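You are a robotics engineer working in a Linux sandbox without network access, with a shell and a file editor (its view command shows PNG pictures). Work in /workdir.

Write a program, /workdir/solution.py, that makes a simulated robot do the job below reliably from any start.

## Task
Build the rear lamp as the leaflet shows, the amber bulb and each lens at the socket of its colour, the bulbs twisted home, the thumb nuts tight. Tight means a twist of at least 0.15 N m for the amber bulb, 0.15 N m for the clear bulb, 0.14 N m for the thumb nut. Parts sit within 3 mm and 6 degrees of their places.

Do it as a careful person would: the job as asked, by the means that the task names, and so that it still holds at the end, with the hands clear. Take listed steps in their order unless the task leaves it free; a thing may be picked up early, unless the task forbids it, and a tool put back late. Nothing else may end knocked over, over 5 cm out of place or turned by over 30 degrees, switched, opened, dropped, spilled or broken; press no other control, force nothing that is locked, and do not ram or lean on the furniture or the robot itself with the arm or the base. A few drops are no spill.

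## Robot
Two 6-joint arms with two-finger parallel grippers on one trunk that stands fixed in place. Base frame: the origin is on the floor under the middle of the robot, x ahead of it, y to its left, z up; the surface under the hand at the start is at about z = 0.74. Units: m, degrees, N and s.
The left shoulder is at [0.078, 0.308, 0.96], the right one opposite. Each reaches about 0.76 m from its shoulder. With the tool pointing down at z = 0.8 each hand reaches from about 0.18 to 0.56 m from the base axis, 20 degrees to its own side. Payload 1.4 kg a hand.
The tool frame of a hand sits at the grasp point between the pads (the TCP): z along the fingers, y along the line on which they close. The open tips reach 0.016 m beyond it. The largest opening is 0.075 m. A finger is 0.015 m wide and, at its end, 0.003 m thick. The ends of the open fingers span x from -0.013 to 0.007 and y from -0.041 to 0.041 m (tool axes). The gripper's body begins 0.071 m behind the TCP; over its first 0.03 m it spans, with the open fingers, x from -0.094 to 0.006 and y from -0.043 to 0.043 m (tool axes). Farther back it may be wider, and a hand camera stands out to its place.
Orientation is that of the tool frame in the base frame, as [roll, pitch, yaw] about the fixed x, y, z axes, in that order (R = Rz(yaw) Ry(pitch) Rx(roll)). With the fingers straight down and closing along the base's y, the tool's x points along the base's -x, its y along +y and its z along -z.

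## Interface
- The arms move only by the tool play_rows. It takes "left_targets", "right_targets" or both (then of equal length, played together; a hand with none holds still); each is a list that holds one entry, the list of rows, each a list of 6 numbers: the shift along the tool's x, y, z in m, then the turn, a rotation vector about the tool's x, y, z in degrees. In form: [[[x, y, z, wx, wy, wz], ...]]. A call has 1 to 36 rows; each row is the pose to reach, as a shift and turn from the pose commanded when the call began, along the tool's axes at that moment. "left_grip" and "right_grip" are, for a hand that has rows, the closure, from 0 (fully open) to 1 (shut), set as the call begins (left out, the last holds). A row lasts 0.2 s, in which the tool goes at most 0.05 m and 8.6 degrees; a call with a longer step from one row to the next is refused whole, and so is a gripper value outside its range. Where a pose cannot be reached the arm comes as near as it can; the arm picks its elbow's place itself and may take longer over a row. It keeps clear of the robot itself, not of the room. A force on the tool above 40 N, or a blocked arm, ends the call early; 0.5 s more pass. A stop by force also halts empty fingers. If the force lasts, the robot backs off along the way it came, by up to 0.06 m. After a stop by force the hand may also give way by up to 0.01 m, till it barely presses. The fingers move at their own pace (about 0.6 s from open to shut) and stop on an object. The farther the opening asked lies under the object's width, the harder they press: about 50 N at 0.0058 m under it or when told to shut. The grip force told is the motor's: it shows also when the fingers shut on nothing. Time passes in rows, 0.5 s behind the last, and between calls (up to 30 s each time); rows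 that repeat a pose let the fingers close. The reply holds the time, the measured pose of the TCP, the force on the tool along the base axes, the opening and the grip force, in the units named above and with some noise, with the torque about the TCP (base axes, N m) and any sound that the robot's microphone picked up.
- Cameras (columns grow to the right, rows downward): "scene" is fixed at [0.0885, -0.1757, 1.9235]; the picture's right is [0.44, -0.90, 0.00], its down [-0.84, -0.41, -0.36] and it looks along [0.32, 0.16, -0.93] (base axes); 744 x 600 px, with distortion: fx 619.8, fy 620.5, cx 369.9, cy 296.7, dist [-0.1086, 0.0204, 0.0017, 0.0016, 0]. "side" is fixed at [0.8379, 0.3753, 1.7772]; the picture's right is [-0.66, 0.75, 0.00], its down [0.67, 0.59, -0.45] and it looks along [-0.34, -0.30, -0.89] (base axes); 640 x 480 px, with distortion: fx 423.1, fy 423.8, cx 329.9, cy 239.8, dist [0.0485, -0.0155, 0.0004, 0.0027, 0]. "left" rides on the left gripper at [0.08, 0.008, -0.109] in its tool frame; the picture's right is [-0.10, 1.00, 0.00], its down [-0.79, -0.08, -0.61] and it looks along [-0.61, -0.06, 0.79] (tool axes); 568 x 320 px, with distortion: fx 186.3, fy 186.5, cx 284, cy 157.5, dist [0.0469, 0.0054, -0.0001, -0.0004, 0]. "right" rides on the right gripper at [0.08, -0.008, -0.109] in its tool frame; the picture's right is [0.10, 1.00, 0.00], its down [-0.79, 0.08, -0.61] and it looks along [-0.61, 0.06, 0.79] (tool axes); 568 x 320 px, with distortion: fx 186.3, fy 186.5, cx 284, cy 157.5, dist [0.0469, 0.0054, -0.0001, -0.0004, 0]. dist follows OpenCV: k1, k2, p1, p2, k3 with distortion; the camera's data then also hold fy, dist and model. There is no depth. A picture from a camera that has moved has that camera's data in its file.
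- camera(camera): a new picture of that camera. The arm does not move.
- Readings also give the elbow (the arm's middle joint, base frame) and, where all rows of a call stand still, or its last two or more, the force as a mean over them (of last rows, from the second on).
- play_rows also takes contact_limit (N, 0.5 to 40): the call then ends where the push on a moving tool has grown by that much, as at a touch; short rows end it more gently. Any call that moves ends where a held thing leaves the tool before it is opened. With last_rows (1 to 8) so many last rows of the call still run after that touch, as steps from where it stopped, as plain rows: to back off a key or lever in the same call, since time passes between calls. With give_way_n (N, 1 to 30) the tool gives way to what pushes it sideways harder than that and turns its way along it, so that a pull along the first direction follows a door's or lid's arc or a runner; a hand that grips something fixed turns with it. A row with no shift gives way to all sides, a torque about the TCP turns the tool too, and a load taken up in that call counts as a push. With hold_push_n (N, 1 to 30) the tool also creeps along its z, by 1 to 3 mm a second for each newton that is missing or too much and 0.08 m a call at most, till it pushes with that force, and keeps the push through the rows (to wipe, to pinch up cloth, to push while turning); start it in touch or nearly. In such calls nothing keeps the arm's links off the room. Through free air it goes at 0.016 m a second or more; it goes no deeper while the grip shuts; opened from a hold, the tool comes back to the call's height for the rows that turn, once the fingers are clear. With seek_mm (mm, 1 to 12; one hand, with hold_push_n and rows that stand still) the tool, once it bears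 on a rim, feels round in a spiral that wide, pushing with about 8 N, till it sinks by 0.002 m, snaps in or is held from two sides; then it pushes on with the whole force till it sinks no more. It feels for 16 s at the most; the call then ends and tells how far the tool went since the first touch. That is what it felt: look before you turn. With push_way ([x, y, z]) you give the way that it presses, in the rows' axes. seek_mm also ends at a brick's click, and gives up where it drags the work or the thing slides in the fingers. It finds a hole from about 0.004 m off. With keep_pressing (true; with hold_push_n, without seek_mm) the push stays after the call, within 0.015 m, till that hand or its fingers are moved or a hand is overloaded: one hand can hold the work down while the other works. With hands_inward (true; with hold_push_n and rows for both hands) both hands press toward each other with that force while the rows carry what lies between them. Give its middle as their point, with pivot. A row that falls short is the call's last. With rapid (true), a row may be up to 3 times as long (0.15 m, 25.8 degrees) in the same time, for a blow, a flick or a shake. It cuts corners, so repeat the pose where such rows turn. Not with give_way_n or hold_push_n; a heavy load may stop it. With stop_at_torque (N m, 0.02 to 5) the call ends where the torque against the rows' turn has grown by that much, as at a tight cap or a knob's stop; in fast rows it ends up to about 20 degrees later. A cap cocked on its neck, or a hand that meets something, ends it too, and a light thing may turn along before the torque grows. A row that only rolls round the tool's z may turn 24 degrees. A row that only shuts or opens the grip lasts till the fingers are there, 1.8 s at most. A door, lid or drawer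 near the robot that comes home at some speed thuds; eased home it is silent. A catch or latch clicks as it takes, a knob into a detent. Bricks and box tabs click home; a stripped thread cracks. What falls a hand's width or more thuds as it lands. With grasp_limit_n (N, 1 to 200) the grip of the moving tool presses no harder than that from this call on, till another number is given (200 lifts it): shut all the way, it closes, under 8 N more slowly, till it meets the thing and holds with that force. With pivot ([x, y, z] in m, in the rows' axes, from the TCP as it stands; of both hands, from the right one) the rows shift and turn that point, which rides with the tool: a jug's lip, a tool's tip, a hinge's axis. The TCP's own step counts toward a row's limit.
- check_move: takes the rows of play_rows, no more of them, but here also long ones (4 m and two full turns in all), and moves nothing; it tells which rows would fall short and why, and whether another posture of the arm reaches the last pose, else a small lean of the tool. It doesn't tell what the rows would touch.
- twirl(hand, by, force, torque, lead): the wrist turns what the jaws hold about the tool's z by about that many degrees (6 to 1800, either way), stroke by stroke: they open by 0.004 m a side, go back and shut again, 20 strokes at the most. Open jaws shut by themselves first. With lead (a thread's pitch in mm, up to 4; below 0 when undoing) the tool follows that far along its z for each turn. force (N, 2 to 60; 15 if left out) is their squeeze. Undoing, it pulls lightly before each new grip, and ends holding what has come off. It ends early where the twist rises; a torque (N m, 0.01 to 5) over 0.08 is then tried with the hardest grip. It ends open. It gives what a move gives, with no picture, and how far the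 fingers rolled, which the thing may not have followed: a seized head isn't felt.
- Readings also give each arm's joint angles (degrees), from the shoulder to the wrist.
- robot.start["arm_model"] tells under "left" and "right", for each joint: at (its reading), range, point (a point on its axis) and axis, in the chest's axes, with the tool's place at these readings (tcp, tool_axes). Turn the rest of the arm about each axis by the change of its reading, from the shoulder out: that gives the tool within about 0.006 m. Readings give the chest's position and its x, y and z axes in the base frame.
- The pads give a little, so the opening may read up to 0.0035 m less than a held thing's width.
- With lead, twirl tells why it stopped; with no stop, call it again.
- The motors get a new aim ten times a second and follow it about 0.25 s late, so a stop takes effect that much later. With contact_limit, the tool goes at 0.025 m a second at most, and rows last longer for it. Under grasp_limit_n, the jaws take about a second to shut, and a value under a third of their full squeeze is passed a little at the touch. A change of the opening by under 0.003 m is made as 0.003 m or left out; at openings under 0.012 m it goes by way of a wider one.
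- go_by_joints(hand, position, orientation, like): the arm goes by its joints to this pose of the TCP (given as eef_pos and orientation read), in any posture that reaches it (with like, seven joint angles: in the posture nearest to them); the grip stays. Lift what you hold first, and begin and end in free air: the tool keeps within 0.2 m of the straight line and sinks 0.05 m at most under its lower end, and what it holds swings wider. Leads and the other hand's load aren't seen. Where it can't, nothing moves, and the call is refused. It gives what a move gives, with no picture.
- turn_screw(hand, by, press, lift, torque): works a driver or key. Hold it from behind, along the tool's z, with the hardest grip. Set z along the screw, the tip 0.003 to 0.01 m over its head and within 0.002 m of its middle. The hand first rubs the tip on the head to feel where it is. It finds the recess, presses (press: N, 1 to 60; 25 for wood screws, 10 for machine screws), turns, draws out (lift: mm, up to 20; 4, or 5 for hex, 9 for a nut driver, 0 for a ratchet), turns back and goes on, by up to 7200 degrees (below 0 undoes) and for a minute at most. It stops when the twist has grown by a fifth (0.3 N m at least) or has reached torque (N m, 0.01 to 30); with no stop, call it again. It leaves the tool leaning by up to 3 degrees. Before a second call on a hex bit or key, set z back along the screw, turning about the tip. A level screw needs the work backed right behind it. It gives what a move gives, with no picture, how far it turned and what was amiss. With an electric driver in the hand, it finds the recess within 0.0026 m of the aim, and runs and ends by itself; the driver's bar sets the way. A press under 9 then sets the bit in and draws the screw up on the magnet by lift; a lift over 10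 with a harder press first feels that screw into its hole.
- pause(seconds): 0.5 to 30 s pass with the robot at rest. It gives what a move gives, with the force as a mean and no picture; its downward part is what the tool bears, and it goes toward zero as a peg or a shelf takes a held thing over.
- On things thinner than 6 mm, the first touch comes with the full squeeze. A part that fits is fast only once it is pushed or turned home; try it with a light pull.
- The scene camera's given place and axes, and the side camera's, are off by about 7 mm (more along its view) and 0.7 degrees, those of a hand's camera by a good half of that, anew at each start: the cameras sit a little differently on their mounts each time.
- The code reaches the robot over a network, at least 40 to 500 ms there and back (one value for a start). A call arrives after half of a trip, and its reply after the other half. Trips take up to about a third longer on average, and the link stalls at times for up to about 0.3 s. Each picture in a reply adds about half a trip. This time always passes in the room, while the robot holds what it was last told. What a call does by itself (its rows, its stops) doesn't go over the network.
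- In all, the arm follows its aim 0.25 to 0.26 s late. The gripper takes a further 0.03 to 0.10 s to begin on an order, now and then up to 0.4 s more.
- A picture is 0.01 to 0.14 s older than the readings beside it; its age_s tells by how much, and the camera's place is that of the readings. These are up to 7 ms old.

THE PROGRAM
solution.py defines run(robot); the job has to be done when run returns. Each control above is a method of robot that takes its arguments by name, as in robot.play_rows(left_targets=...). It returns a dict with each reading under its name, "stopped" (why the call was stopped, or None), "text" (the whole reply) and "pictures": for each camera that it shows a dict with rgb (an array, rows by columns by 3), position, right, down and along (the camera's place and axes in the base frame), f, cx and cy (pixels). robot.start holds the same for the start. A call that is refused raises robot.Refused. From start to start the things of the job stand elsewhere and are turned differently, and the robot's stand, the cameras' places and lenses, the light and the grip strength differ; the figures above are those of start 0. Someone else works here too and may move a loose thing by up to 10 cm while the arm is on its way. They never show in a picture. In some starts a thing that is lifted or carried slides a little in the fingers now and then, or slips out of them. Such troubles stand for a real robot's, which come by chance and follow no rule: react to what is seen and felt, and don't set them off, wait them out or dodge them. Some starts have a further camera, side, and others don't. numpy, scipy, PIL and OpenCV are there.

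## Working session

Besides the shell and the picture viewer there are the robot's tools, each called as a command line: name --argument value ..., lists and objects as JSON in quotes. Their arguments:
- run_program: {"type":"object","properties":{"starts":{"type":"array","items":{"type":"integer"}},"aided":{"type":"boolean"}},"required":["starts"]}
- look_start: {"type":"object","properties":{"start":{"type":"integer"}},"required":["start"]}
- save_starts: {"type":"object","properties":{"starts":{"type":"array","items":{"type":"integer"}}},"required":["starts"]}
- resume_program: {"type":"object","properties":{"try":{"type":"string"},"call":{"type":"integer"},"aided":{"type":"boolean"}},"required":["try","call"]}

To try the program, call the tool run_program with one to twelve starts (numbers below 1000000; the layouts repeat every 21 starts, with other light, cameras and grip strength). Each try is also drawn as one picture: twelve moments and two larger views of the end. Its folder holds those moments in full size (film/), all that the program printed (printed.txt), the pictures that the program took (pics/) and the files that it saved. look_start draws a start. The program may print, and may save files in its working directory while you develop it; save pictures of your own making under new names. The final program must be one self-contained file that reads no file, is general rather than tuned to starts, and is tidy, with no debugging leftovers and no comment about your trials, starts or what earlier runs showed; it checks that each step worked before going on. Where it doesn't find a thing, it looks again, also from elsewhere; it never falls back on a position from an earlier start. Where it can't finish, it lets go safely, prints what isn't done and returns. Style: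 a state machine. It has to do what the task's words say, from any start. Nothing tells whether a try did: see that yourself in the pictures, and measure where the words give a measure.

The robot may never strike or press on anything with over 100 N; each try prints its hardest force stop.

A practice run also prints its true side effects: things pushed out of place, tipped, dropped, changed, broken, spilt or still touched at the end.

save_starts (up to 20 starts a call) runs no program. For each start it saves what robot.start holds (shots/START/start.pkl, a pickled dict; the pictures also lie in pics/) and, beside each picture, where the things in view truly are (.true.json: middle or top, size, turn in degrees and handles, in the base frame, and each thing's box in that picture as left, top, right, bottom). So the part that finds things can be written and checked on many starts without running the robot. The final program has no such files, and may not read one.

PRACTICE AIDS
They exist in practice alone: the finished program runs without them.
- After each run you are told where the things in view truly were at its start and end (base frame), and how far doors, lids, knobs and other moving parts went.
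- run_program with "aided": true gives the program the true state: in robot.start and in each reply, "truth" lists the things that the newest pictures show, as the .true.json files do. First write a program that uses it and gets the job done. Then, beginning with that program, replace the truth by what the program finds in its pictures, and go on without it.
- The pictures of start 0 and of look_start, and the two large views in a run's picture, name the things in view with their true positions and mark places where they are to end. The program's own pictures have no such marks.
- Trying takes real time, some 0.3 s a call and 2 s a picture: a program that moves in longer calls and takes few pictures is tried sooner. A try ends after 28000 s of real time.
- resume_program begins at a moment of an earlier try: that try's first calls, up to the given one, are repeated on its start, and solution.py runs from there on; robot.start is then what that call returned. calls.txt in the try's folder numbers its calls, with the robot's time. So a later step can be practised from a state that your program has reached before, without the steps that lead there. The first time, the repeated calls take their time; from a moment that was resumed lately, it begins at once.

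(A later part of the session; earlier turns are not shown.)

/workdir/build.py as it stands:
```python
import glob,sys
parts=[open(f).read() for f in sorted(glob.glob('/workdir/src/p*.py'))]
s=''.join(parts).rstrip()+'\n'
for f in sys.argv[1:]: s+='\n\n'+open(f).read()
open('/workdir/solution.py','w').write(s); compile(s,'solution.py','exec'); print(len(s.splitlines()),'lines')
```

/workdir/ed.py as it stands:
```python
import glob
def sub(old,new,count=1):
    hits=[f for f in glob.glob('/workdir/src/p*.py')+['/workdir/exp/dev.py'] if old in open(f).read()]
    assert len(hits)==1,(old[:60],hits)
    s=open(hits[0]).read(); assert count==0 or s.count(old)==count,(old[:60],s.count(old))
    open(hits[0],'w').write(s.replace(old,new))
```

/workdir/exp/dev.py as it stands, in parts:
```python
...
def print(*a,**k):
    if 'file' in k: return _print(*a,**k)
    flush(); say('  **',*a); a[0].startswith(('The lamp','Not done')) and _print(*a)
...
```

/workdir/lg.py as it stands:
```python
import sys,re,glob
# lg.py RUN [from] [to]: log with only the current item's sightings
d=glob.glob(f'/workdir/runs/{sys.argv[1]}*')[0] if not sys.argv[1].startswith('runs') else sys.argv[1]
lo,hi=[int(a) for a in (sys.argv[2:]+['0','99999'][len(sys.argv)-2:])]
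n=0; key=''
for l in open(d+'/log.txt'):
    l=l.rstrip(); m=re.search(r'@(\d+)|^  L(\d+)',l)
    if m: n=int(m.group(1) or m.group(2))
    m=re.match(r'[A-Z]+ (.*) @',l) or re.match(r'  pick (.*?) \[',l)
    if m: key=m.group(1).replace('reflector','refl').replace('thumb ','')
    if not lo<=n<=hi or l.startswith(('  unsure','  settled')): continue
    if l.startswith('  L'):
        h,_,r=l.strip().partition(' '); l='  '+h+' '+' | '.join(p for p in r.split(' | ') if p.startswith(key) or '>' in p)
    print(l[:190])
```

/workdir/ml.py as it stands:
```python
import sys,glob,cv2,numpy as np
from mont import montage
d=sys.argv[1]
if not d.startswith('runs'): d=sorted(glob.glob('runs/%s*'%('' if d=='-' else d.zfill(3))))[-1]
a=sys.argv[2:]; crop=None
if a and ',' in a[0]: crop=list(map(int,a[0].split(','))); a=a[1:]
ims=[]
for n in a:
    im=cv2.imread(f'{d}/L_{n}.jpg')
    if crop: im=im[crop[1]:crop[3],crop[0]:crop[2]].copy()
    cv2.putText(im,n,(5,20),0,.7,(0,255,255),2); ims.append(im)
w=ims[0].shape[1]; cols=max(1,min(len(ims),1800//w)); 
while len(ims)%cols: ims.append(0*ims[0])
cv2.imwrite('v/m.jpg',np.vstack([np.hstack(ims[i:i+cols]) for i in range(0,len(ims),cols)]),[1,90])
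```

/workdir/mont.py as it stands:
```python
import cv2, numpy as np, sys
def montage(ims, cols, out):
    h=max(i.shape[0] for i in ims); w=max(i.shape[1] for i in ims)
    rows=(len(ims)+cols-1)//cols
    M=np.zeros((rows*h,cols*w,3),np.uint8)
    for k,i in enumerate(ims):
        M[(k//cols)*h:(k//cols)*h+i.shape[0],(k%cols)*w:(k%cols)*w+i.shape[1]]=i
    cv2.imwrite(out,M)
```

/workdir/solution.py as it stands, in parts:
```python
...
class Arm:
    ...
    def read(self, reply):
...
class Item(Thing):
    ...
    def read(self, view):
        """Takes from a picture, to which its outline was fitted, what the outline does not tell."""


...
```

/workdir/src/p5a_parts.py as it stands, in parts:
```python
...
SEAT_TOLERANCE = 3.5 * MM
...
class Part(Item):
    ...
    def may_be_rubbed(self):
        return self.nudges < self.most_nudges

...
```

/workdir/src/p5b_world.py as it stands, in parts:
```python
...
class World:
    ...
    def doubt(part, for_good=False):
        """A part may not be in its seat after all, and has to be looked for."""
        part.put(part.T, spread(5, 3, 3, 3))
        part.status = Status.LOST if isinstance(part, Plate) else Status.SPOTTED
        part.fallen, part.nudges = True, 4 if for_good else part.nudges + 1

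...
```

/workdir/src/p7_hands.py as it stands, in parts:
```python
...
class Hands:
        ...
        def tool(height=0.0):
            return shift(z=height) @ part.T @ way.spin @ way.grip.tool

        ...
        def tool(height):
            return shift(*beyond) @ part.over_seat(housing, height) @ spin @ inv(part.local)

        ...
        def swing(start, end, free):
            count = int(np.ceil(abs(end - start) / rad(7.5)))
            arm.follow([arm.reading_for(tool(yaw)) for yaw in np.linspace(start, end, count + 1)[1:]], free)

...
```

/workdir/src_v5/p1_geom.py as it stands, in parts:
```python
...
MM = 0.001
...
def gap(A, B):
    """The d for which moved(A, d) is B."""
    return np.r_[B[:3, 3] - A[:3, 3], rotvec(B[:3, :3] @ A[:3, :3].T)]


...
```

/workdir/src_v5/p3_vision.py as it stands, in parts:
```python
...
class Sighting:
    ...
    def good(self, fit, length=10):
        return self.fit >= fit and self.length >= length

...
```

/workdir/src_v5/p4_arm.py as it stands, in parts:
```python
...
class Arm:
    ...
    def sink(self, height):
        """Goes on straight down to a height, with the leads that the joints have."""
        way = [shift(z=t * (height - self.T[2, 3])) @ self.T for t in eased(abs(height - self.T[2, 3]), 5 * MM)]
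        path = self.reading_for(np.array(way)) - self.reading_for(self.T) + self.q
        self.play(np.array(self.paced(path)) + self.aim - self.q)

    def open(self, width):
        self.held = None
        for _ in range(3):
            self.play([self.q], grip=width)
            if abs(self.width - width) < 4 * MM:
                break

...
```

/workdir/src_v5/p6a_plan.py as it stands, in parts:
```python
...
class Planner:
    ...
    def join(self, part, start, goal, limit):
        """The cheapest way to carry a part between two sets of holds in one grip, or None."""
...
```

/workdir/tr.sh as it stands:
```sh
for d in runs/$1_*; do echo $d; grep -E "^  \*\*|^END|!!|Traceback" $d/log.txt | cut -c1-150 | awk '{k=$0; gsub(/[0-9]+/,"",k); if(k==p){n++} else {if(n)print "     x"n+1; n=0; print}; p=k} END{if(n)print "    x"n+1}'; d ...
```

```bash
cd /workdir && python3 lg.py runs/069_start19 | grep -n -A400 "FETCH thumb nut" | cut -c1-170 | grep -v torque | head -120
```

```text
274:FETCH thumb nut @570 t1132
275-  pick thumb nut [ 475.7 -367.2  746.5] right cost 1.4 lean 0 pitch 0 -> [ 426.1 -263.6  791.4]
276-  L574 nut 1.00/37e[-1,1,0] | nut 1.00/36e[-1,1,-1]
277-  L576 nut 1.00/44e[-1,1,0] | nut 1.00/44e[-1,1,-1]
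278-  shut 18.9 31.4 z20
279-  L582 nut 0.95/25e[-1,-1,-1]
280-FIT thumb nut @582 t1150
281-  L584 nut 0.95/25e[-1,2,-2]
282-  L586 nut 0.61/26e[-1,1,-3]t1/0
283-  stir [5.1 0.1 1.5] [-0.3 -1.2  2.9]
284-  stir [1.2 0.3 1. ] [-1.   0.1 -3.8]
285-  release thumb nut off [ 0.4 -1.  -3.1] tilt 0.1 F [-4.8 -0.2  0.4]
286-  L594 nut? 0.30>0.41/26e[-1,1,0]
287-TURN thumb nut @596 t1179
288-  turn thumb nut right 0 116 -104
289-  L598 nut 1.00/50e[-1,1,0]
290-  L600 nut 1.00/72e[-1,1,0]
291-  shut 18.2 53.3 z70
293-  shut 18.5 53.0 z69
295-  shut 18.5 53.1 z69
297-  L627 nut 1.00/74e[-1,1,0]
298-  shut 18.5 53.3 z68
300-  shut 18.5 52.5 z68
302-  shut 18.5 53.4 z67
304-  L652 nut? 0.21/75e[-1,1,0]
305-  shut 18.5 52.9 z66
307-  shut 18.9 53.1 z65
309-  shut 18.9 53.5 z64
311-  L685 nut? 0.21/80e[-1,1,0]
312-  shut 18.9 53.1 z64
314-  shut 18.9 53.7 z63
316:FETCH thumb nut @721 t1421
317-  pick thumb nut [ 550.9 -267.6  746.8] right cost 2.0 lean 15 pitch 15 -> [455.1   8.8 791.7]
318-  L724 nut 1.00/45e[-1,1,0]
319-  L726 nut 1.00/49e[-1,1,0]
320-  shut 18.9 26.0 z21
321-  L731 nut 1.00/29e[-1,1,1]
322-FIT thumb nut @731 t1435
323-  L733 nut 1.00/29e[-1,1,-1]t1/1
324-  L735 nut 1.00/29e[-1,2,-1]t2/0
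325-  stir [1.4 1.4 1.9] [ 0.4 -0.6  4.3]
326-  stir [1.4 1.6 2.3] [ 4.3  3.7 -1.8]
327-  release thumb nut off [-0.6 -0.9  0.4] tilt 0.6 F [-0.2  1.7 -2.4]
328-  L742 nut 0.81/27e[0,1,1]
329-TURN thumb nut @744 t1464
330-  turn thumb nut left 8 63 -137
331-  L749 
332-  L751 
333-  shut 18.5 52.9 z72
335-  shut 18.2 53.1 z72
337-  shut 0.0 40.4 z80
338-  ** turn: the grip on the seated thumb nut is 0 mm wide
339-RECOVER thumb nut @770 t1524
341-SURVEY thumb nut @772 t1528
342-INSPECT housing @772 t1528
343-  L778 housing 0.75~0.76/307e[-1,0,0]
344-INSPECT thumb nut @778 t1547
345-  L783 nut 0.76>0.80/45e[0,-4,-5]
346:FETCH thumb nut @783 t1562
347-  pick thumb nut [453.8   5.4 789.3] left cost 1.9 lean 10 pitch 10 -> [453.1   9.2 791.7]
348-  L786 nut 0.76~0.88/43e[0,-2,-5]
349-  L788 nut 0.78~0.86/48e[0,-3,-5]
350-  shut 18.5 25.8 z61
351-  L796 nut 0.89/24e[1,-3,0]t5/2
352-FIT thumb nut @796 t1584
353-  L798 housing 0.38>0.57/276e[6,-12,0]t8/1 | nut 0.59~0.57/25e[1,-2,-2]t8/2
354-  L800 nut? 0.30~0.26/25e[-1,-5,-2]t1/3
355-  stir [3.7 7.9 2.6] [ 1.4  2.  -0.1]
356-  stir [ 2.4  8.6 -0.8] [-6.5  7.8 -0.5]
357-  L809 nut? 0.54~0.54/27e[-1,-5,-1]
358-  L812 nut? 0.46>0.50/27e[1,-4,1]t0/3
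359-  stir [2.7 6.1 2.7] [0.8 2.9 0.4]
360-  stir [1.4 6.9 1.3] [-4.7  6.6 -0.9]
361-  L821 nut? 0.48~0.46/27e[1,-5,1]
362-  L824 nut? 0.41>0.47/28e[2,-4,3]t1/2
363-  stir [3.7 4.2 4.2] [1.8 2.3 3.5]
364-  stir [1.2 5.2 2.6] [-4.4  6.4  0.4]
365-  L833 nut 0.64/28e[-2,-4,0]
366-  ** fit: the thumb nut does not go in
367-RECOVER thumb nut @834 t1664
368-  shut 18.2 30.4 z75
369-  L837 nut 0.73/28e[0,0,3]t8/2
370-FIT thumb nut @837 t1666
371-  L839 nut 0.83/29e[-1,-2,2]t6/2
372-  L841 nut 0.60/28e[-1,-2,1]t1/4
373-  stir [2.5 6.9 2.2] [ 2.1  3.  -0.7]
374-  stir [0.3 6.8 0.6] [-4.9  6.5 -0.9]
375-  L850 nut? 0.42>0.45/39e[-2,-2,0]t0/2
376-  L853 nut 0.56~0.49/28e[0,-2,2]t1/2
377-  stir [1.  1.4 2.5] [1.9 0.2 3.1]
378-  stir [-1.1  2.3  1.3] [-2.   3.8 -0.2]
379-  release thumb nut off [ 0.7  1.3 -0.8] tilt 0.2 F [-6.4  7.2 -1. ]
380-  L862 nut 0.65/28e[-1,-3,2]
381-TURN thumb nut @864 t1725
382-  turn thumb nut left 8 64 -136
383-  L866 
384-  L868 
385-  shut 18.2 52.8 z74
387-  shut 0.0 38.3 z77
388-  ** turn: the grip on the seated thumb nut is 0 mm wide
389-RECOVER thumb nut @879 t1756
391-SURVEY thumb nut @881 t1760
392-INSPECT housing @881 t1760
393-  L886 housing 0.87~0.87/243e[-2,0,0]
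394-INSPECT thumb nut @886 t1776
395-  L891 nut 0.81>0.91/41e[-1,-2,-1]t0/83
396:FETCH thumb nut @891 t1793
397-  pick thumb nut [453.6  12.1 792.1] right cost 7.9 lean 53 pitch 30 -> [452.7  13.1 791.5]
398-  L897 nut 0.68>1.00/33e[-3,0,3]
399:FETCH thumb nut @898 t1816
400-  pick thumb nut [452.2  14.1 795.9] left cost 1.0 lean 11 pitch 10 -> [453.   12.7 791.5]
401-  L903 nut 0.75~0.85/42e[-2,0,3]
402-  L905 nut 0.67~0.80/48e[-3,1,2]
403-  shut 18.5 26.3 z70
404-  L912 nut 0.82/27e[0,4,6]t6/1
405-FIT thumb nut @912 t1849
406-  L914 housing 0.34>0.66/93e[0,-13,0]t6/0 | nut 0.74/28e[0,5,3]t6/1
407-  L916 nut? 0.48>0.50/36e[-2,0,4]t2/3
408-  stir [1.5 8.6 4.7] [0.5 4.  2.9]
409-  stir [0.3 9.1 3.5] [1.3 1.9 2.4]
```

```bash
cd /workdir && python3 lg.py runs/069_start19 912 1100 | cut -c1-170 | head -40; grep -E "^  L(733|735|742|749|751|778|783|786|788|798|800|866|868) " runs/069_start19/log.txt | cut -c1-200; grep -A3 "TURN thumb nut @744" runs/069_start19/log.txt | head -0;  awk '/TURN thumb nut @744/,/RECOVER/' runs/069_start19/log.txt | cut -c1-150; python3 ml.py runs/069_start19 260,100,860,500 733 735 742 749 751 798; awk '$1>=734 && $1<=770' runs/069_start19/trace.txt | cut -c1-130
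```

```text
  L912 nut 0.82/27e[0,4,6]t6/1
FIT thumb nut @912 t1849
  L914 housing 0.34>0.66/93e[0,-13,0]t6/0 | nut 0.74/28e[0,5,3]t6/1
  L916 nut? 0.48>0.50/36e[-2,0,4]t2/3
  stir [1.5 8.6 4.7] [0.5 4.  2.9]
  stir [0.3 9.1 3.5] [1.3 1.9 2.4]
  L925 nut? 0.46>0.52/39e[-2,1,4]t0/2
  L928 nut? 0.39~0.39/27e[-1,1,4]t0/3
  stir [3.  5.9 5.2] [ 6.7 -2.7  6.3]
  stir [0.9 6.  3.6] [-3.4  6.2  0.4]
  L937 nut? 0.49>0.52/38e[-3,0,4]
  L940 nut? 0.52~0.46/29e[0,1,6]t0/2
  stir [1.8 1.2 4.8] [ 3.4 -0.1  5. ]
  stir [0.  1.6 3.6] [-5.7  7.3 -1.5]
  L948 nut 0.56~0.58/29e[-2,1,3]
  ** fit: the thumb nut does not go in
RECOVER thumb nut @949 t1925
  shut 17.8 29.9 z76
  L952 nut 0.64/28e[0,4,6]t7/2
FIT thumb nut @952 t1928
  L954 housing? 0.26>0.60/82e[3,-3,0]t6/1
  ** fit: the housing is not where it was
RECOVER thumb nut @954 t1931
  shut 17.8 30.1 z101
  L957 nut 0.61/29e[3,5,3]t15/3
  L959 nut 0.65/29e[-3,2,4]t0/5
  release thumb nut off [ 0.   0.  45.5] tilt 5.7 F [-4.  -4.  21.3]
  L963 nut? 0.24>0.53/38e[-3,0,-46]
SURVEY thumb nut @963 t1949
INSPECT housing @963 t1949
  L968 housing? 0.35>0.56/139e[-13,-98,0]
  L970 housing 0.37>0.60/237e[-2,-1,0]
INSPECT thumb nut @970 t1969
  L977 nut 0.00>0.79/43e[-5,-2,1]t0/179
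FETCH thumb nut @977 t1986
  pick thumb nut [460.7 100.2 794.4] right cost 5.4 lean 44 pitch 135 -> [ 470.  -391.   749.7]
  L983 nut 0.68>1.00/31e[-1,-2,3]
TURN thumb nut @984 t2041
  turn thumb nut left 0 84 -136
  L991 
  L733 housing 0.75~0.75/146e[0,1,0] | nut 1.00/29e[-1,1,-1]t1/1
  L735 housing 0.64/171e[-1,1,0] | nut 1.00/29e[-1,2,-1]t2/0
  L742 housing? 0.59/168e[-1,1,0] | nut 0.81/27e[0,1,1]
  L749 housing 0.77~0.76/102e[-2,-1,0]
  L751 housing 0.56~0.63/127e[-1,0,0]
  L778 housing 0.75~0.76/307e[-1,0,0]
  L783 housing 0.77/130e[-2,1,0] | nut 0.76>0.80/45e[0,-4,-5]
  L786 housing 0.88/245e[-2,-1,0] | nut 0.76~0.88/43e[0,-2,-5]
  L788 housing 0.88/252e[-2,-1,0] | nut 0.78~0.86/48e[0,-3,-5]
  L798 housing 0.38>0.57/276e[6,-12,0]t8/1 | nut 0.59~0.57/25e[1,-2,-2]t8/2
  L800 housing? 0.35/304e[1,-16,0]t1/1 | nut? 0.30~0.26/25e[-1,-5,-2]t1/3
  L866 housing 0.79~0.77/104e[-1,-1,0]
  L868 housing 0.72~0.72/122e[-1,-1,0]
TURN thumb nut @744 t1464
  turn thumb nut left 8 63 -137
  L749 housing 0.77~0.76/102e[-2,-1,0]
  L751 housing 0.56~0.63/127e[-1,0,0]
  shut 18.5 52.9 z72
  torque 7 7 8 7 w 18.2 turned 193
  shut 18.2 53.1 z72
  torque 5 4 7 2 w 18.2 turned 386
  shut 0.0 40.4 z80
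  ** turn: the grip on the seated thumb nut is 0 mm wide
RECOVER thumb nut @770 t1524
734 r glide fit tcp [449.2   3.3  75.7] inH [133.7  -1.8  54. ] lag  w 18.9 26.1 [-2.3 -2.   0.7] -0.05
736 r settle feel_in tcp [447.7   5.4  76.5] inH [135.3  -0.3  54.7] lag  w 18.9 26.4 [-1.9 -3.3  0.3] 0.05
737 r settle feel_in tcp [449.9   8.5  80.1] inH [138.7  -2.3  58.3] lag  w 18.9 26.5 [ 0.5 -0.7  1.8] 0.03
738 r settle feel_in tcp [447.4   8.2  77.6] inH [138.    0.2  55.8] lag  w 18.9 26.0 [-1.4 -1.2  1.7] 0.05
739 r sink feel_in tcp [447.7   8.6  68.6] inH [138.4  -0.1  46.9] lag  w 18.9 26.3 [ 0.4 -0.6  4.3] 0.06
740 r slide stir tcp [447.7   8.9  69.1] inH [138.9  -0.2  47.3] lag  w 18.9 26.2 [ 4.3  3.7 -1.8] -0.1
741 r slide stir tcp [448.1   7.8  70.2] inH [137.8  -0.8  48.5] lag  w 18.9 26.3 [-0.2  1.7 -2.4] -0.04
743 r open let_go tcp [448.2   7.5  69.6] inH [135.3   1.8  68.8] lag  w 29.7 0.1 [1.7 1.8 0.2] 0.04
744 r glide rise tcp [447.5   7.6 118.9] inH [135.5   3.  118.1] lag  w 29.7 0.0 [ 1.7  0.1 -1. ] 0.02
746 l travel go tcp [261.6 162.3 260.1] inH [272.  204.7 256.4] lag  w 0.0 8.9 [ 2.3 -1.2  1.7] 0.04
747 l open go tcp [261.8 162.2 260. ] inH [271.9 204.6 256.3] lag  w 31.8 0.1 [-0.1  0.1  0.7] 0.0
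748 l travel go tcp [451.   10.3 121.6] inH [138.5  -0.2 120.9] lag  w 31.8 0.0 [-6.3  4.7 -0.4] -0.06
750 l glide turn_home tcp [452.    6.4  73.1] inH [136.9  -1.8  72.4] lag  w 31.8 0.0 [0.6 0.5 2.2] 0.01
752 l swing turn_home tcp [450.4   5.9  71.3] inH [135.3   0.2  70.6] lag  w 31.8 0.0 [-6.1  4.5  0.6] 0.07
753 l shut turn_home tcp [449.4   6.5  71.6] inH [135.7   1.3  70.9] lag  w 18.5 52.9 [0.  1.  0.4] -0.09
754 l shut turn_home tcp [449.3   6.5  71.9] inH [135.8   1.4  71.2] lag  w 18.5 52.9 [-0.1  0.4 -0.1] -0.01
755 l swing turn_home tcp [448.2  10.3  70.8] inH [139.4   2.8  70. ] lag  w 18.5 52.9 [-4.5  3.7  0.2] 0.07
756 l swing turn_home tcp [452.1  11.9  71.5] inH [141.4  -0.9  70.8] lag  w 18.2 52.8 [ 5.7 -4.8  0. ] 0.08
757 l swing turn_home tcp [453.8  11.4  71.4] inH [141.1  -2.6  70.8] lag  w 18.2 53.0 [ 5.1 -1.6 -0.1] 0.07
758 l open turn_home tcp [453.1  11.9  70.3] inH [141.6  -1.9  69.7] lag  w 32.2 0.1 [0.1 0.2 0.8] -0.05
759 l swing turn_home tcp [448.5   6.6  69. ] inH [135.8   2.1  68.3] lag  w 32.2 0.0 [ 5.3 -3.6 -0.3] -0.04
760 l swing turn_home tcp [450.9   5.1  72.3] inH [134.5  -0.4  71.6] lag  w 32.2 0.1 [ 1.6 -1.2 -2.8] 0.05
761 l shut turn_home tcp [450.1   5.6  71.8] inH [135.    0.4  71.2] lag  w 18.2 53.3 [ 2.  -0.4  0.1] -0.03
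762 l shut turn_home tcp [449.7   5.8  71.7] inH [135.1   0.9  71.1] lag  w 18.2 53.1 [-1.2 -0.2 -0.7] -0.04
763 l swing turn_home tcp [446.7  11.1  70.7] inH [140.    4.4  69.9] lag  w 18.2 53.1 [-4.2  4.   1.5] 0.04
764 l swing turn_home tcp [452.7  14.3  71.1] inH [143.9  -1.2  70.5] lag  w 18.2 53.4 [ 4.3 -3.4  0.4] 0.07
765 l swing turn_home tcp [455.6  12.6  71.2] inH [142.5  -4.4  70.6] lag  w 18.2 53.0 [ 7.2 -4.2 -0.2] 0.02
766 l open turn_home tcp [454.2  12.8  70.6] inH [142.6  -2.9  69.9] lag  w 32.2 0.1 [ 1.2 -0.8 -0.9] -0.07
767 l swing turn_home tcp [447.8   6.2  68.6] inH [135.3   2.8  67.9] lag  w 32.2 0.2 [ 5.9 -5.5 -1.8] -0.05
768 l swing turn_home tcp [451.3   3.9  75.4] inH [133.4  -0.9  74.7] lag  w 32.2 0.1 [ 0.3 -1.1 -1.2] 0.05
769 l shut turn_home tcp [452.    3.3  79.1] inH [132.9  -1.6  78.5] lag  w 0.0 40.0 [ 1.6 -1.8  1.8] -0.04
770 l shut turn_home tcp [452.    3.3  79.5] inH [132.9  -1.6  78.9] lag  w 0.0 40.4 [1.  0.3 0.7] 0.01
```

View /workdir/v/m.jpg

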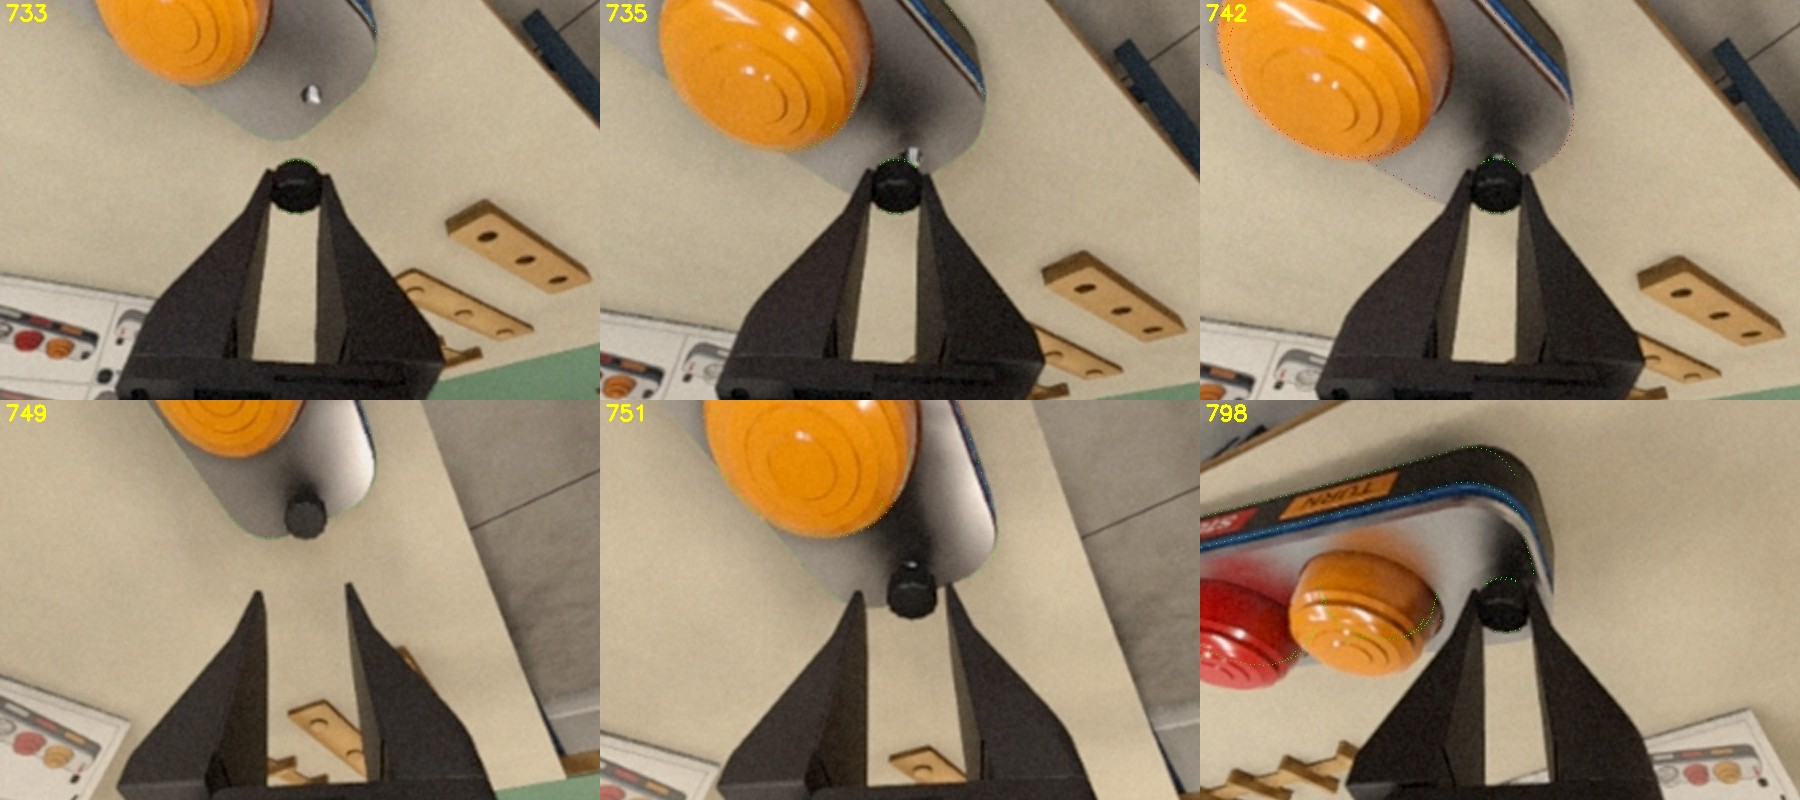

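```bash
cd /workdir && cat > t37.py <<'E'
import glob,re,numpy as np
np.set_printoptions(precision=1,suppress=True,linewidth=200)
for f in sorted(glob.glob('runs/05[037]_*/trace.txt')+glob.glob('runs/069_*/trace.txt')):
    L=[l for l in open(f) if 'turn_home' in l]; out=[]; k=0
    for a,b in zip(L,L[1:]):
        if ' glide ' in a: k=0; out.append('|'+a.split()[1])
        if ' swing ' in a and ' shut ' in b:
            p=np.array(re.search(r'inH \[([^\]]*)\]',a).group(1).split(),float)
            if abs(p[0])>110: out.append(f"{np.hypot(abs(p[0])-138,p[1]):.0f}/{p[2]-69-0+min(k*.56,6):.0f}")
            k+=1
    print(f[5:17],re.sub(r'(\|[lr] )+(\|)',r'\2',' '.join(out)))
E
python3 t37.py
```

```text
050_start2/t |r
050_start3/t |r 1/0 1/1 1/0 1/-1 0/1 0/0 4/1 1/-0 1/0 0/2 1/2 0/1 1/1 |l 3/-2 1/-1 3/-2 3/-1 3/1 2/3 3/0 4/3 3/2 2/2 3/2 2/4 4/4 2/2 2/2 2/2 2/0
050_start4/t |r 1/1 1/1 1/1 2/1 1/1 1/1 3/-1 2/0 2/-0 2/-0 1/0 |l 7/-1 7/-3 8/-2 4/-4 5/-3 2/1 2/2 4/4 3/3 2/-0 3/2 3/3
050_start6/t |l
053_start10/ |l 3/0 1/-0 3/1 1/-0 1/1 2/0 1/-0 1/-0 1/0 1/0 1/0 |r 2/1 3/-2 4/0 3/0 4/-1 3/2 3/3 4/3 2/1 4/3 3/2
053_start11/ |r 1/-2 2/1 1/-1 2/-1 1/0 2/1 1/-0 3/-0 1/1 0/1 1/-1 |l 1/0 1/1 1/1 1/0 2/0 1/1 3/0 2/0 2/-1 2/-1 2/0
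053_start5/t |l
053_start7/t |r 2/-0 2/2 2/1 1/1 3/-0 0/0 1/1 2/-0 2/1 2/-0 2/-0 |l 2/-0 1/1 1/-0 1/1 2/-2 1/2 0/-0 2/-0 2/0 2/0 3/-0
053_start8/t |l
053_start9/t |l
057_start12/ 
057_start13/ |l 2/0 |l 0/0 2/0 2/1 1/1 1/-0 1/0 1/0 1/-0 1/0 1/0 1/0
057_start14/ |r 2/1 2/3 1/2 1/1 0/-0 1/0 2/-1 1/1 2/0 2/0 1/-0 |l 1/-1 1/2 3/2 3/-1 3/1 2/1 3/1 1/1 2/-1 3/0 2/0
057_start15/ 
057_start16/ |r 3/3 2/2 1/1 0/1 2/2 1/-2 0/0 1/1 1/1 1/-1 1/1 |l 2/1 3/2 3/1 2/2 2/1 3/1 1/1 3/1 1/1 2/0 2/1
057_start5/t |r
069_start12/ |r 0/0 1/1 0/0 1/-0 1/0 1/1 1/-0 0/0 1/0 1/0 1/0 |l 1/2 3/-2 2/1 4/3 2/0 4/2 3/2 3/2 3/-0 4/3 3/1
069_start15/ 
069_start17/ |r 1/-0 1/1 2/0 1/1 1/-0 1/-1 1/0 1/0 1/-0 1/-1 1/0 |l 2/0 2/-0 1/1 2/-0 1/2 1/1 4/0 1/-0 2/1 0/-0 2/-0
069_start18/ |r 1/1 1/3 2/2 2/-0 2/0 2/1 2/1 3/-0 2/-0 1/1 1/-0 |l 2/1 1/2 1/0 2/1 1/1 1/0 1/1 1/1 2/-0 1/0 2/-0
069_start19/ |r 1/1 1/1 2/0 1/1 1/1 2/1 1/1 0/-0 2/-0 1/1 2/0 |l 3/2 4/3 5/7 |l 3/5 6/7 |l 4/4 3/4 4/3 3/2 2/2 2/1 2/0 2/0
069_start5/t |r
```

```bash
cd /workdir && python3 - <<'E'
from ed import sub
sub("""    def doubt(part, for_good=False):
        \"\"\"A part may not be in its seat after all, and has to be looked for.\"\"\"
""","""    def doubt(part, weight=1):
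        \"\"\"A part may not be in its seat after all, and has to be looked for. Doubts that weigh four are for good.\"\"\"
""")
sub("""        part.fallen, part.nudges = True, 4 if for_good else part.nudges + 1
""","""        part.fallen, part.nudges = True, part.nudges + weight
""")
sub("""        near = 0.025 if part.may_be_rubbed() else SEAT_TOLERANCE
""","""        near = 0.025 if part.may_be_rubbed() else 6 * MM if part.most_turn else SEAT_TOLERANCE
""")
sub("""                self.world.doubt(part, arm.width < part.widths[0])
""","""                self.world.doubt(part, 2)
""")
sub("""        self.world.doubt(part, True)
""","""        self.world.doubt(part, 4)
""")
sub("""            swing(first, yaw, True)
            idle""","""            swing(first, yaw, True)
            if gap(tool(yaw), arm.T)[2] > 3 * MM:
                arm.sink(tool(yaw)[2, 3] + MM)
            idle""")
sub("""self.seat - min(self.turned / 360, 6) * MM + 5 * MM), pitch, yaw)""","""self.seat + (3 - min(self.turned / 360, 4.5)) * MM), pitch, yaw)""")
E
awk '/FETCH bezel/,/FETCH thumb/' runs/069_start18/log.txt | cut -c1-170 | head -70
```

```text
FETCH bezel @453 t841
  pick bezel [ 683.6 -274.   758.9] right cost 12.0 lean 39 pitch 39 -> [439.9 129.4 808.6]
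  L460 bezel 0.90/385e[4,7,-1]
  L462 bezel 0.90/353e[3,7,-1]
  settled [ 0.8 -1.6 -0.9] 1
  shut 15.6 34.2 z25
  L468 bezel 0.90/308e[4,6,1]t1/2
FIT bezel @468 t867
  ** fit: there is no way to bring the bezel to its seat
RECOVER bezel @468 t867
  shut 15.6 33.7 z63
  L471 bezel 0.87/308e[4,7,0]t3/3
FIT bezel @471 t870
  ** fit: there is no way to bring the bezel to its seat
RECOVER bezel @471 t870
  shut 15.6 34.1 z91
  L474 bezel 0.89/307e[4,6,1]t5/5
  L476 bezel 0.91/308e[3,5,-1]t1/0
  release bezel off [ 0.  -0.  10.6] tilt 1.2 F [-2.   0.1  4.3]
  L480 bezel 0.92/362e[3,6,0]
SURVEY bezel @480 t882
FETCH bezel @480 t882
  pick bezel [ 688.8 -280.8  760.1] right cost 15.7 lean 42 pitch 42 -> [439.5 129.6 808.5]
  L482 bezel 0.92/361e[3,6,0]
  L484 bezel 0.92/353e[3,6,0]
  settled [ 1.8 -0.8  2.2] 2
  shut 15.3 37.3 z29
  L491 bezel 0.90/310e[3,7,1]t2/2
FIT bezel @491 t896
  L493 housing 0.65~0.65/381e[1,5,0] | bezel 0.80/308e[1,6,0]t2/2
  unsure [0.9 0.8] z 0.3 major -12 sight -4 -0.25 tool y 68
  L495 housing 0.72/447e[1,5,0] | bezel 0.85/310e[1,5,0]
  settled [-0.5 -1.  -2.2] 5
  stir [2.6 3.2 5.6] [-1.2  0.2  0.8]
  release bezel off [-1.1 -2.8 26.7] tilt 0.6 F [ 4.4  7.7 -1.5]
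CHECK bezel @504 t926
  seated 0.77 d2.2 [-1.4  0.9 -0. ] t0
  astray 0.75 d5.3 [-0.1  1.8 -0.6] t2
  L507 housing 0.47~0.47/105e[1,5,0] | bezel? 0.77~0.75/206e[1,5,1]
  L516 housing 0.83/356e[1,6,0]
  pressed [0. 0. 0.] True h -3.1
  L522 housing 0.81/323e[0,5,0] | nut 0.87/41e[2,4,0] | nut 0.92/35e[2,5,0]
  pressed [0. 0. 0.] True h -2.1
CHECK bezel @526 t979
  seated 0.82 d1.3 [ 0.3  0.7 -0.8] t0
  astray 0.88 d3.8 [ 0.5 -0.3 -1.8] t2
  L529 housing 0.86/277e[0,4,0] | bezel 0.82~0.88/421e[-1,6,0]
FETCH thumb nut @529 t982
```

```bash
cd /workdir && python3 build.py exp/dev.py && python3 -c "import ast;ast.parse(open('solution.py').read())" && rm -rf src_v6 && cp -r src src_v6 && du -sh runs && df -h . | tail -1
```

```text
2826 lines
5.2G	runs
/dev/vda        252G  7.0G   75G   9% /
```

run_program --starts '[26,36,63,22,20,29]' --aided true

```text
start 26: the program ran to its end; ended at 1665 s after 861 calls; force stops 0; side effects: none; picture: runs/070_start26/film.png
truly, at the start (base frame, m): lamp housing middle [0.561, -0.042, 0.764], turned -148.0 degrees; reflector bowl middle [0.564, 0.414, 0.756], turned -112.0 degrees; amber lens middle [0.462, -0.534, 0.759], turned -139.0 degrees; reflector bowl middle [0.465, 0.425, 0.756], turned 161.0 degrees; red lens middle [0.432, -0.276, 0.759], turned 1.0 degrees; reflector bowl middle [0.588, 0.16, 0.764], turned -151.0 degrees; clear lens middle [0.548, -0.26, 0.759], turned -97.0 degrees; blue seal middle [0.771, 0.267, 0.758], turned -116.0 degrees; chrome bezel middle [0.665, -0.382, 0.76], turned -85.0 degrees; amber bulb middle [0.367, 0.244, 0.751], turned 101.0 degrees; clear bulb middle [0.363, 0.176, 0.751], turned 93.0 degrees; clear bulb middle [0.456, 0.273, 0.769], turned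 -99.0 degrees; thumb nut middle [0.435, -0.364, 0.747], turned -122.0 degrees; thumb nut middle [0.506, -0.365, 0.747], turned -41.0 degrees; bulb block middle [0.447, 0.216, 0.748], turned -99.0 degrees; reflector block middle [0.566, 0.273, 0.747], turned -85.0 degrees
truly, at the end (base frame, m): lamp housing middle [0.444, -0.045, 0.764], turned -94.0 degrees; reflector bowl middle [0.437, -0.045, 0.764], turned 153.0 degrees; amber lens middle [0.443, 0.029, 0.791], turned -72.0 degrees; reflector bowl middle [0.442, 0.029, 0.764], turned 64.0 degrees; red lens middle [0.438, -0.045, 0.791], turned 92.0 degrees; reflector bowl middle [0.432, -0.118, 0.764], turned 165.0 degrees; clear lens middle [0.432, -0.118, 0.791], turned -11.0 degrees; blue seal middle [0.437, -0.045, 0.771], turned -94.0 degrees; chrome bezel middle [0.437, -0.045, 0.779], turned -95.0 degrees; amber bulb middle [0.442, 0.03, 0.777], turned 101.0 degrees; clear bulb middle [0.431, -0.118, 0.777], turned 91.0 degrees; clear bulb middle [0.437, -0.044, 0.777], turned 87.0 degrees; thumb nut middle [0.447, 0.093, 0.789], turned -87.0 degrees; thumb nut middle [0.426, -0.182, 0.789], turned 24.0 degrees
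The lamp is built.
setbacks 2

start 36: the program ran to its end; ended at 2882 s after 1676 calls; force stops 0; side effects: none; picture: runs/070_start36/film.png
truly, at the start (base frame, m): lamp housing middle [0.463, 0.107, 0.764], turned 117.0 degrees; reflector bowl middle [0.513, 0.578, 0.76], turned -85.0 degrees; amber lens middle [0.484, -0.357, 0.759], turned -118.0 degrees; reflector bowl middle [0.486, 0.442, 0.76], turned -107.0 degrees; red lens middle [0.478, -0.131, 0.759], turned -121.0 degrees; reflector bowl middle [0.661, 0.042, 0.756], turned -123.0 degrees; clear lens middle [0.538, -0.251, 0.759], turned 165.0 degrees; blue seal middle [0.668, 0.393, 0.758], turned -102.0 degrees; chrome bezel middle [0.671, -0.201, 0.76], turned -94.0 degrees; amber bulb middle [0.433, 0.376, 0.769], turned -90.0 degrees; clear bulb middle [0.373, 0.369, 0.751], turned -29.0 degrees; clear bulb middle [0.383, 0.451, 0.751], turned 48.0 degrees; thumb nut middle [0.396, -0.113, 0.747], turned -129.0 degrees; thumb nut middle [0.384, -0.16, 0.747], turned 89.0 degrees; bulb block middle [0.433, 0.376, 0.748], turned -90.0 degrees; reflector block middle [0.538, 0.439, 0.747], turned -95.0 degrees
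truly, at the end (base frame, m): lamp housing middle [0.416, 0.072, 0.764], turned 94.0 degrees; amber lens middle [0.43, -0.001, 0.791], turned -52.0 degrees; red lens middle [0.424, 0.073, 0.791], turned -94.0 degrees; clear lens middle [0.418, 0.147, 0.791], turned -142.0 degrees; blue seal middle [0.423, 0.073, 0.771], turned -85.0 degrees; chrome bezel middle [0.424, 0.073, 0.779], turned -86.0 degrees; thumb nut middle [0.419, 0.192, 0.789], turned 68.0 degrees; thumb nut middle [0.433, -0.065, 0.789], turned 82.0 degrees; bezel rest middle [0.671, -0.201, 0.748], turned -94.0 degrees; fuse carton middle [0.538, -0.746, 0.75], turned -93.0 degrees; hose clip carton middle [0.618, -0.741, 0.752], turned -88.0 degrees
setbacks 17

start 63: the program ran to its end; ended at 1897 s after 872 calls; force stops 0; side effects: none; picture: runs/070_start63/film.png
truly, at the start (base frame, m): lamp housing middle [0.462, -0.117, 0.764], turned 173.0 degrees; reflector bowl middle [0.479, 0.098, 0.756], turned -64.0 degrees; amber lens middle [0.442, -0.479, 0.759], turned 168.0 degrees; reflector bowl middle [0.584, 0.096, 0.756], turned 13.0 degrees; red lens middle [0.444, -0.245, 0.759], turned 2.0 degrees; reflector bowl middle [0.579, -0.001, 0.756], turned -159.0 degrees; clear lens middle [0.427, -0.356, 0.759], turned -78.0 degrees; blue seal middle [0.65, 0.306, 0.758], turned -89.0 degrees; chrome bezel middle [0.584, -0.371, 0.76], turned -100.0 degrees; amber bulb middle [0.326, 0.207, 0.751], turned 19.0 degrees; clear bulb middle [0.314, 0.299, 0.751], turned 114.0 degrees; clear bulb middle [0.319, 0.421, 0.751], turned 124.0 degrees; thumb nut middle [0.36, -0.216, 0.747], turned -160.0 degrees; thumb nut middle [0.349, -0.401, 0.747], turned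 122.0 degrees; bulb block middle [0.383, 0.276, 0.748], turned -90.0 degrees; reflector block middle [0.478, 0.306, 0.747], turned -90.0 degrees
truly, at the end (base frame, m): lamp housing middle [0.403, -0.036, 0.764], turned 119.0 degrees; reflector bowl middle [0.373, 0.032, 0.764], turned -125.0 degrees; amber lens middle [0.447, -0.097, 0.791], turned -134.0 degrees; reflector bowl middle [0.446, -0.097, 0.764], turned -32.0 degrees; red lens middle [0.41, -0.031, 0.791], turned 23.0 degrees; reflector bowl middle [0.41, -0.032, 0.764], turned -160.0 degrees; clear lens middle [0.374, 0.031, 0.791], turned -29.0 degrees; blue seal middle [0.41, -0.033, 0.771], turned -61.0 degrees; chrome bezel middle [0.41, -0.032, 0.779], turned -61.0 degrees; amber bulb middle [0.446, -0.097, 0.777], turned -175.0 degrees; clear bulb middle [0.409, -0.033, 0.777], turned 105.0 degrees; clear bulb middle [0.373, 0.032, 0.777], turned 112.0 degrees; thumb nut middle [0.341, 0.088, 0.789], turned -55.0 degrees; thumb nut middle [0.477, -0.153, 0.789], turned 127.0 degrees
The lamp is built.
setbacks 2

start 22: the program ran to its end; ended at 1915 s after 968 calls; force stops 0; side effects: none; picture: runs/070_start22/film.png
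truly, at the start (base frame, m): lamp housing middle [0.604, -0.005, 0.764], turned -4.0 degrees; reflector bowl middle [0.571, 0.281, 0.764], turned 6.0 degrees; amber lens middle [0.536, -0.471, 0.759], turned -112.0 degrees; reflector bowl middle [0.686, 0.49, 0.756], turned -129.0 degrees; red lens middle [0.455, -0.118, 0.759], turned -96.0 degrees; reflector bowl middle [0.514, 0.11, 0.756], turned 148.0 degrees; clear lens middle [0.52, -0.354, 0.759], turned 77.0 degrees; blue seal middle [0.738, 0.273, 0.758], turned -112.0 degrees; chrome bezel middle [0.691, -0.392, 0.76], turned -90.0 degrees; amber bulb middle [0.495, 0.29, 0.769], turned -94.0 degrees; clear bulb middle [0.392, 0.132, 0.75], turned -118.0 degrees; clear bulb middle [0.456, 0.421, 0.751], turned -103.0 degrees; thumb nut middle [0.536, -0.2, 0.747], turned 121.0 degrees; thumb nut middle [0.437, -0.186, 0.747], turned -7.0 degrees; bulb block middle [0.495, 0.29, 0.748], turned -94.0 degrees; reflector block middle [0.59, 0.307, 0.747], turned -90.0 degrees
truly, at the end (base frame, m): lamp housing middle [0.443, -0.1, 0.764], turned 85.0 degrees; reflector bowl middle [0.45, -0.101, 0.764], turned -46.0 degrees; amber lens middle [0.444, -0.174, 0.791], turned -78.0 degrees; reflector bowl middle [0.443, -0.174, 0.764], turned -169.0 degrees; red lens middle [0.45, -0.101, 0.791], turned -61.0 degrees; reflector bowl middle [0.456, -0.026, 0.764], turned 139.0 degrees; clear lens middle [0.457, -0.026, 0.791], turned 81.0 degrees; blue seal middle [0.45, -0.1, 0.771], turned -95.0 degrees; chrome bezel middle [0.451, -0.1, 0.779], turned -95.0 degrees; amber bulb middle [0.444, -0.174, 0.777], turned 121.0 degrees; clear bulb middle [0.45, -0.1, 0.777], turned 61.0 degrees; clear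 bulb middle [0.457, -0.027, 0.777], turned 110.0 degrees; thumb nut middle [0.462, 0.037, 0.789], turned -123.0 degrees; thumb nut middle [0.438, -0.238, 0.789], turned -62.0 degrees
The lamp is built.
setbacks 1

start 20: the program ran to its end; ended at 317 s after 135 calls; force stops 0; side effects: none; picture: runs/070_start20/film.png
truly, at the start (base frame, m): lamp housing middle [0.472, -0.044, 0.764], turned -88.0 degrees; reflector bowl middle [0.715, 0.013, 0.756], turned -91.0 degrees; amber lens middle [0.527, -0.492, 0.759], turned 176.0 degrees; reflector bowl middle [0.586, 0.097, 0.756], turned 7.0 degrees; red lens middle [0.581, -0.182, 0.759], turned 3.0 degrees; reflector bowl middle [0.63, -0.066, 0.756], turned -108.0 degrees; clear lens middle [0.516, -0.37, 0.759], turned -9.0 degrees; blue seal middle [0.679, 0.323, 0.758], turned -92.0 degrees; chrome bezel middle [0.686, -0.306, 0.76], turned -85.0 degrees; amber bulb middle [0.427, 0.236, 0.751], turned 82.0 degrees; clear bulb middle [0.41, 0.149, 0.751], turned -180.0 degrees; clear bulb middle [0.513, 0.424, 0.751], turned -131.0 degrees; thumb nut middle [0.503, -0.287, 0.747], turned -81.0 degrees; thumb nut middle [0.447, -0.339, 0.747], turned 154.0 degrees; bulb block middle [0.483, 0.276, 0.748], turned -90.0 degrees; reflector block middle [0.578, 0.306, 0.747], turned -90.0 degrees
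truly, at the end (base frame, m): lamp housing middle [0.472, -0.044, 0.764], turned -88.0 degrees; reflector bowl middle [0.715, 0.013, 0.756], turned -91.0 degrees; amber lens middle [0.527, -0.492, 0.759], turned 176.0 degrees; reflector bowl middle [0.463, 0.029, 0.764], turned -10.0 degrees; red lens middle [0.581, -0.182, 0.759], turned 3.0 degrees; reflector bowl middle [0.466, -0.044, 0.764], turned -112.0 degrees; clear lens middle [0.516, -0.37, 0.759], turned -9.0 degrees; blue seal middle [0.679, 0.323, 0.758], turned -92.0 degrees; chrome bezel middle [0.686, -0.306, 0.76], turned -85.0 degrees; amber bulb middle [0.427, 0.236, 0.751], turned 82.0 degrees; clear bulb middle [0.41, 0.149, 0.751], turned -180.0 degrees; clear bulb middle [0.513, 0.424, 0.751], turned -131.0 degrees; thumb nut middle [0.503, -0.287, 0.747], turned -81.0 degrees; thumb nut middle [0.447, -0.339, 0.747], turned 154.0 degrees; leaflet middle [0.897, -0.027, 0.873], turned -88.0 degrees; bezel rest middle [0.686, -0.306, 0.748], turned -85.0 degrees
setbacks 16

start 29: the program ran to its end; ended at 1868 s after 838 calls; force stops 0; side effects: none; picture: runs/070_start29/film.png
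truly, at the start (base frame, m): lamp housing middle [0.454, -0.03, 0.764], turned 34.0 degrees; reflector bowl middle [0.698, 0.28, 0.756], turned 114.0 degrees; amber lens middle [0.456, -0.45, 0.759], turned -179.0 degrees; reflector bowl middle [0.48, 0.3, 0.764], turned -88.0 degrees; red lens middle [0.481, -0.248, 0.759], turned 154.0 degrees; reflector bowl middle [0.332, 0.337, 0.756], turned 37.0 degrees; clear lens middle [0.45, -0.355, 0.759], turned -77.0 degrees; blue seal middle [0.585, 0.369, 0.758], turned -85.0 degrees; chrome bezel middle [0.605, -0.386, 0.76], turned -92.0 degrees; amber bulb middle [0.325, 0.154, 0.751], turned 91.0 degrees; clear bulb middle [0.408, 0.172, 0.751], turned 20.0 degrees; clear bulb middle [0.408, 0.363, 0.769], turned -87.0 degrees; thumb nut middle [0.361, -0.19, 0.747], turned 123.0 degrees; thumb nut middle [0.348, -0.441, 0.747], turned -50.0 degrees; bulb block middle [0.411, 0.305, 0.748], turned -87.0 degrees; reflector block middle [0.48, 0.3, 0.747], turned -88.0 degrees
truly, at the end (base frame, m): lamp housing middle [0.409, 0.005, 0.764], turned 53.0 degrees; reflector bowl middle [0.37, -0.059, 0.764], turned 11.0 degrees; amber lens middle [0.371, -0.059, 0.791], turned -136.0 degrees; reflector bowl middle [0.414, 0.0, 0.764], turned -142.0 degrees; red lens middle [0.415, 0.0, 0.791], turned 149.0 degrees; reflector bowl middle [0.46, 0.059, 0.764], turned 20.0 degrees; clear lens middle [0.46, 0.059, 0.791], turned -14.0 degrees; blue seal middle [0.414, 0.0, 0.771], turned -127.0 degrees; chrome bezel middle [0.415, 0.001, 0.779], turned -127.0 degrees; amber bulb middle [0.37, -0.058, 0.777], turned 28.0 degrees; clear bulb middle [0.415, 0.001, 0.777], turned 38.0 degrees; clear bulb middle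 [0.46, 0.059, 0.777], turned -154.0 degrees; thumb nut middle [0.498, 0.11, 0.789], turned 145.0 degrees; thumb nut middle [0.331, -0.109, 0.789], turned -28.0 degrees
The lamp is built.
setbacks 1
```

```bash
cd /workdir && ls runs | tail -7 && sh tr.sh 070 | cut -c1-170; python3 lg.py runs/070_start20 100 200 | cut -c1-150 | head -40
```

```text
069_start5
070_start20
070_start22
070_start26
070_start29
070_start36
070_start63
runs/070_start20
  ** fetch: there is no way to bring the reflector to its seat
     x4
END RECOVER calls 135 t 316.5 real 244 cpu 59 setbacks 16
runs/070_start22
  ** turn: the grip on the seated thumb nut is 5 mm wide
  ** The lamp is built.
END END calls 968 t 1914.5 real 2154 cpu 147 setbacks 1
runs/070_start26
  ** haul: the red lens is not where it was
  ** fit: the reflector does not go in
  ** The lamp is built.
END END calls 861 t 1665.3 real 2019 cpu 129 setbacks 2
runs/070_start29
  ** fit: the reflector does not go in
  ** The lamp is built.
END END calls 838 t 1868.0 real 2254 cpu 159 setbacks 1
runs/070_start36
  ** turn: the grip on the seated thumb nut is 0 mm wide
  ** fetch: the thumb nut cannot be gripped where it seems to be
END SURVEY calls 1676 t 2881.4 real 2711 cpu 353 setbacks 17
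runs/070_start63
  ** fit: the reflector does not go in
  ** fit: the amber bulb does not go in
  ** The lamp is built.
END END calls 872 t 1896.9 real 2161 cpu 130 setbacks 2
  L106 refl 0.62/146e[-5,2,0]t1/1
FIT reflector @106 t251
  L108 refl 0.52~0.56/147e[-4,3,1]t1/1
  L110 refl 0.62/148e[-4,4,1]t1/1
  release reflector off [-1.3 -0.4  0.7] tilt 0.4 F [0.8 0.9 3.2]
CHECK reflector @116 t270
  seated 0.76 d0.8 [-0.4  0.7 -0. ] t1
  astray 0.58 d2.2 [ 0.2 -0.2  0.3] t3
  L119 refl 0.76~0.58/153e[-2,2,0]
FETCH reflector @119 t273
  ** fetch: there is no way to bring the reflector to its seat
RECOVER reflector @119 t273
SURVEY reflector @121 t277
INSPECT housing @121 t277
  L125 housing 0.94/430e[-2,2,0]
INSPECT reflector @125 t293
  L127 refl 0.58~0.57/159e[-3,5,0]
HAUL reflector @127 t296
FETCH reflector @127 t296
  ** fetch: there is no way to bring the reflector to its seat
RECOVER reflector @127 t296
SURVEY reflector @129 t303
INSPECT reflector @129 t303
  L131 refl 0.71~0.72/157e[-3,5,0]
HAUL reflector @131 t307
FETCH reflector @131 t307
  ** fetch: there is no way to bring the reflector to its seat
RECOVER reflector @131 t307
SURVEY reflector @133 t314
INSPECT reflector @133 t314
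  L135 refl 0.59>0.62/131e[-1,4,0]
HAUL reflector @135 t316
FETCH reflector @135 t316
  ** fetch: there is no way to bring the reflector to its seat
END RECOVER calls 135 t 316.5 real 244 cpu 59 setbacks 16
```

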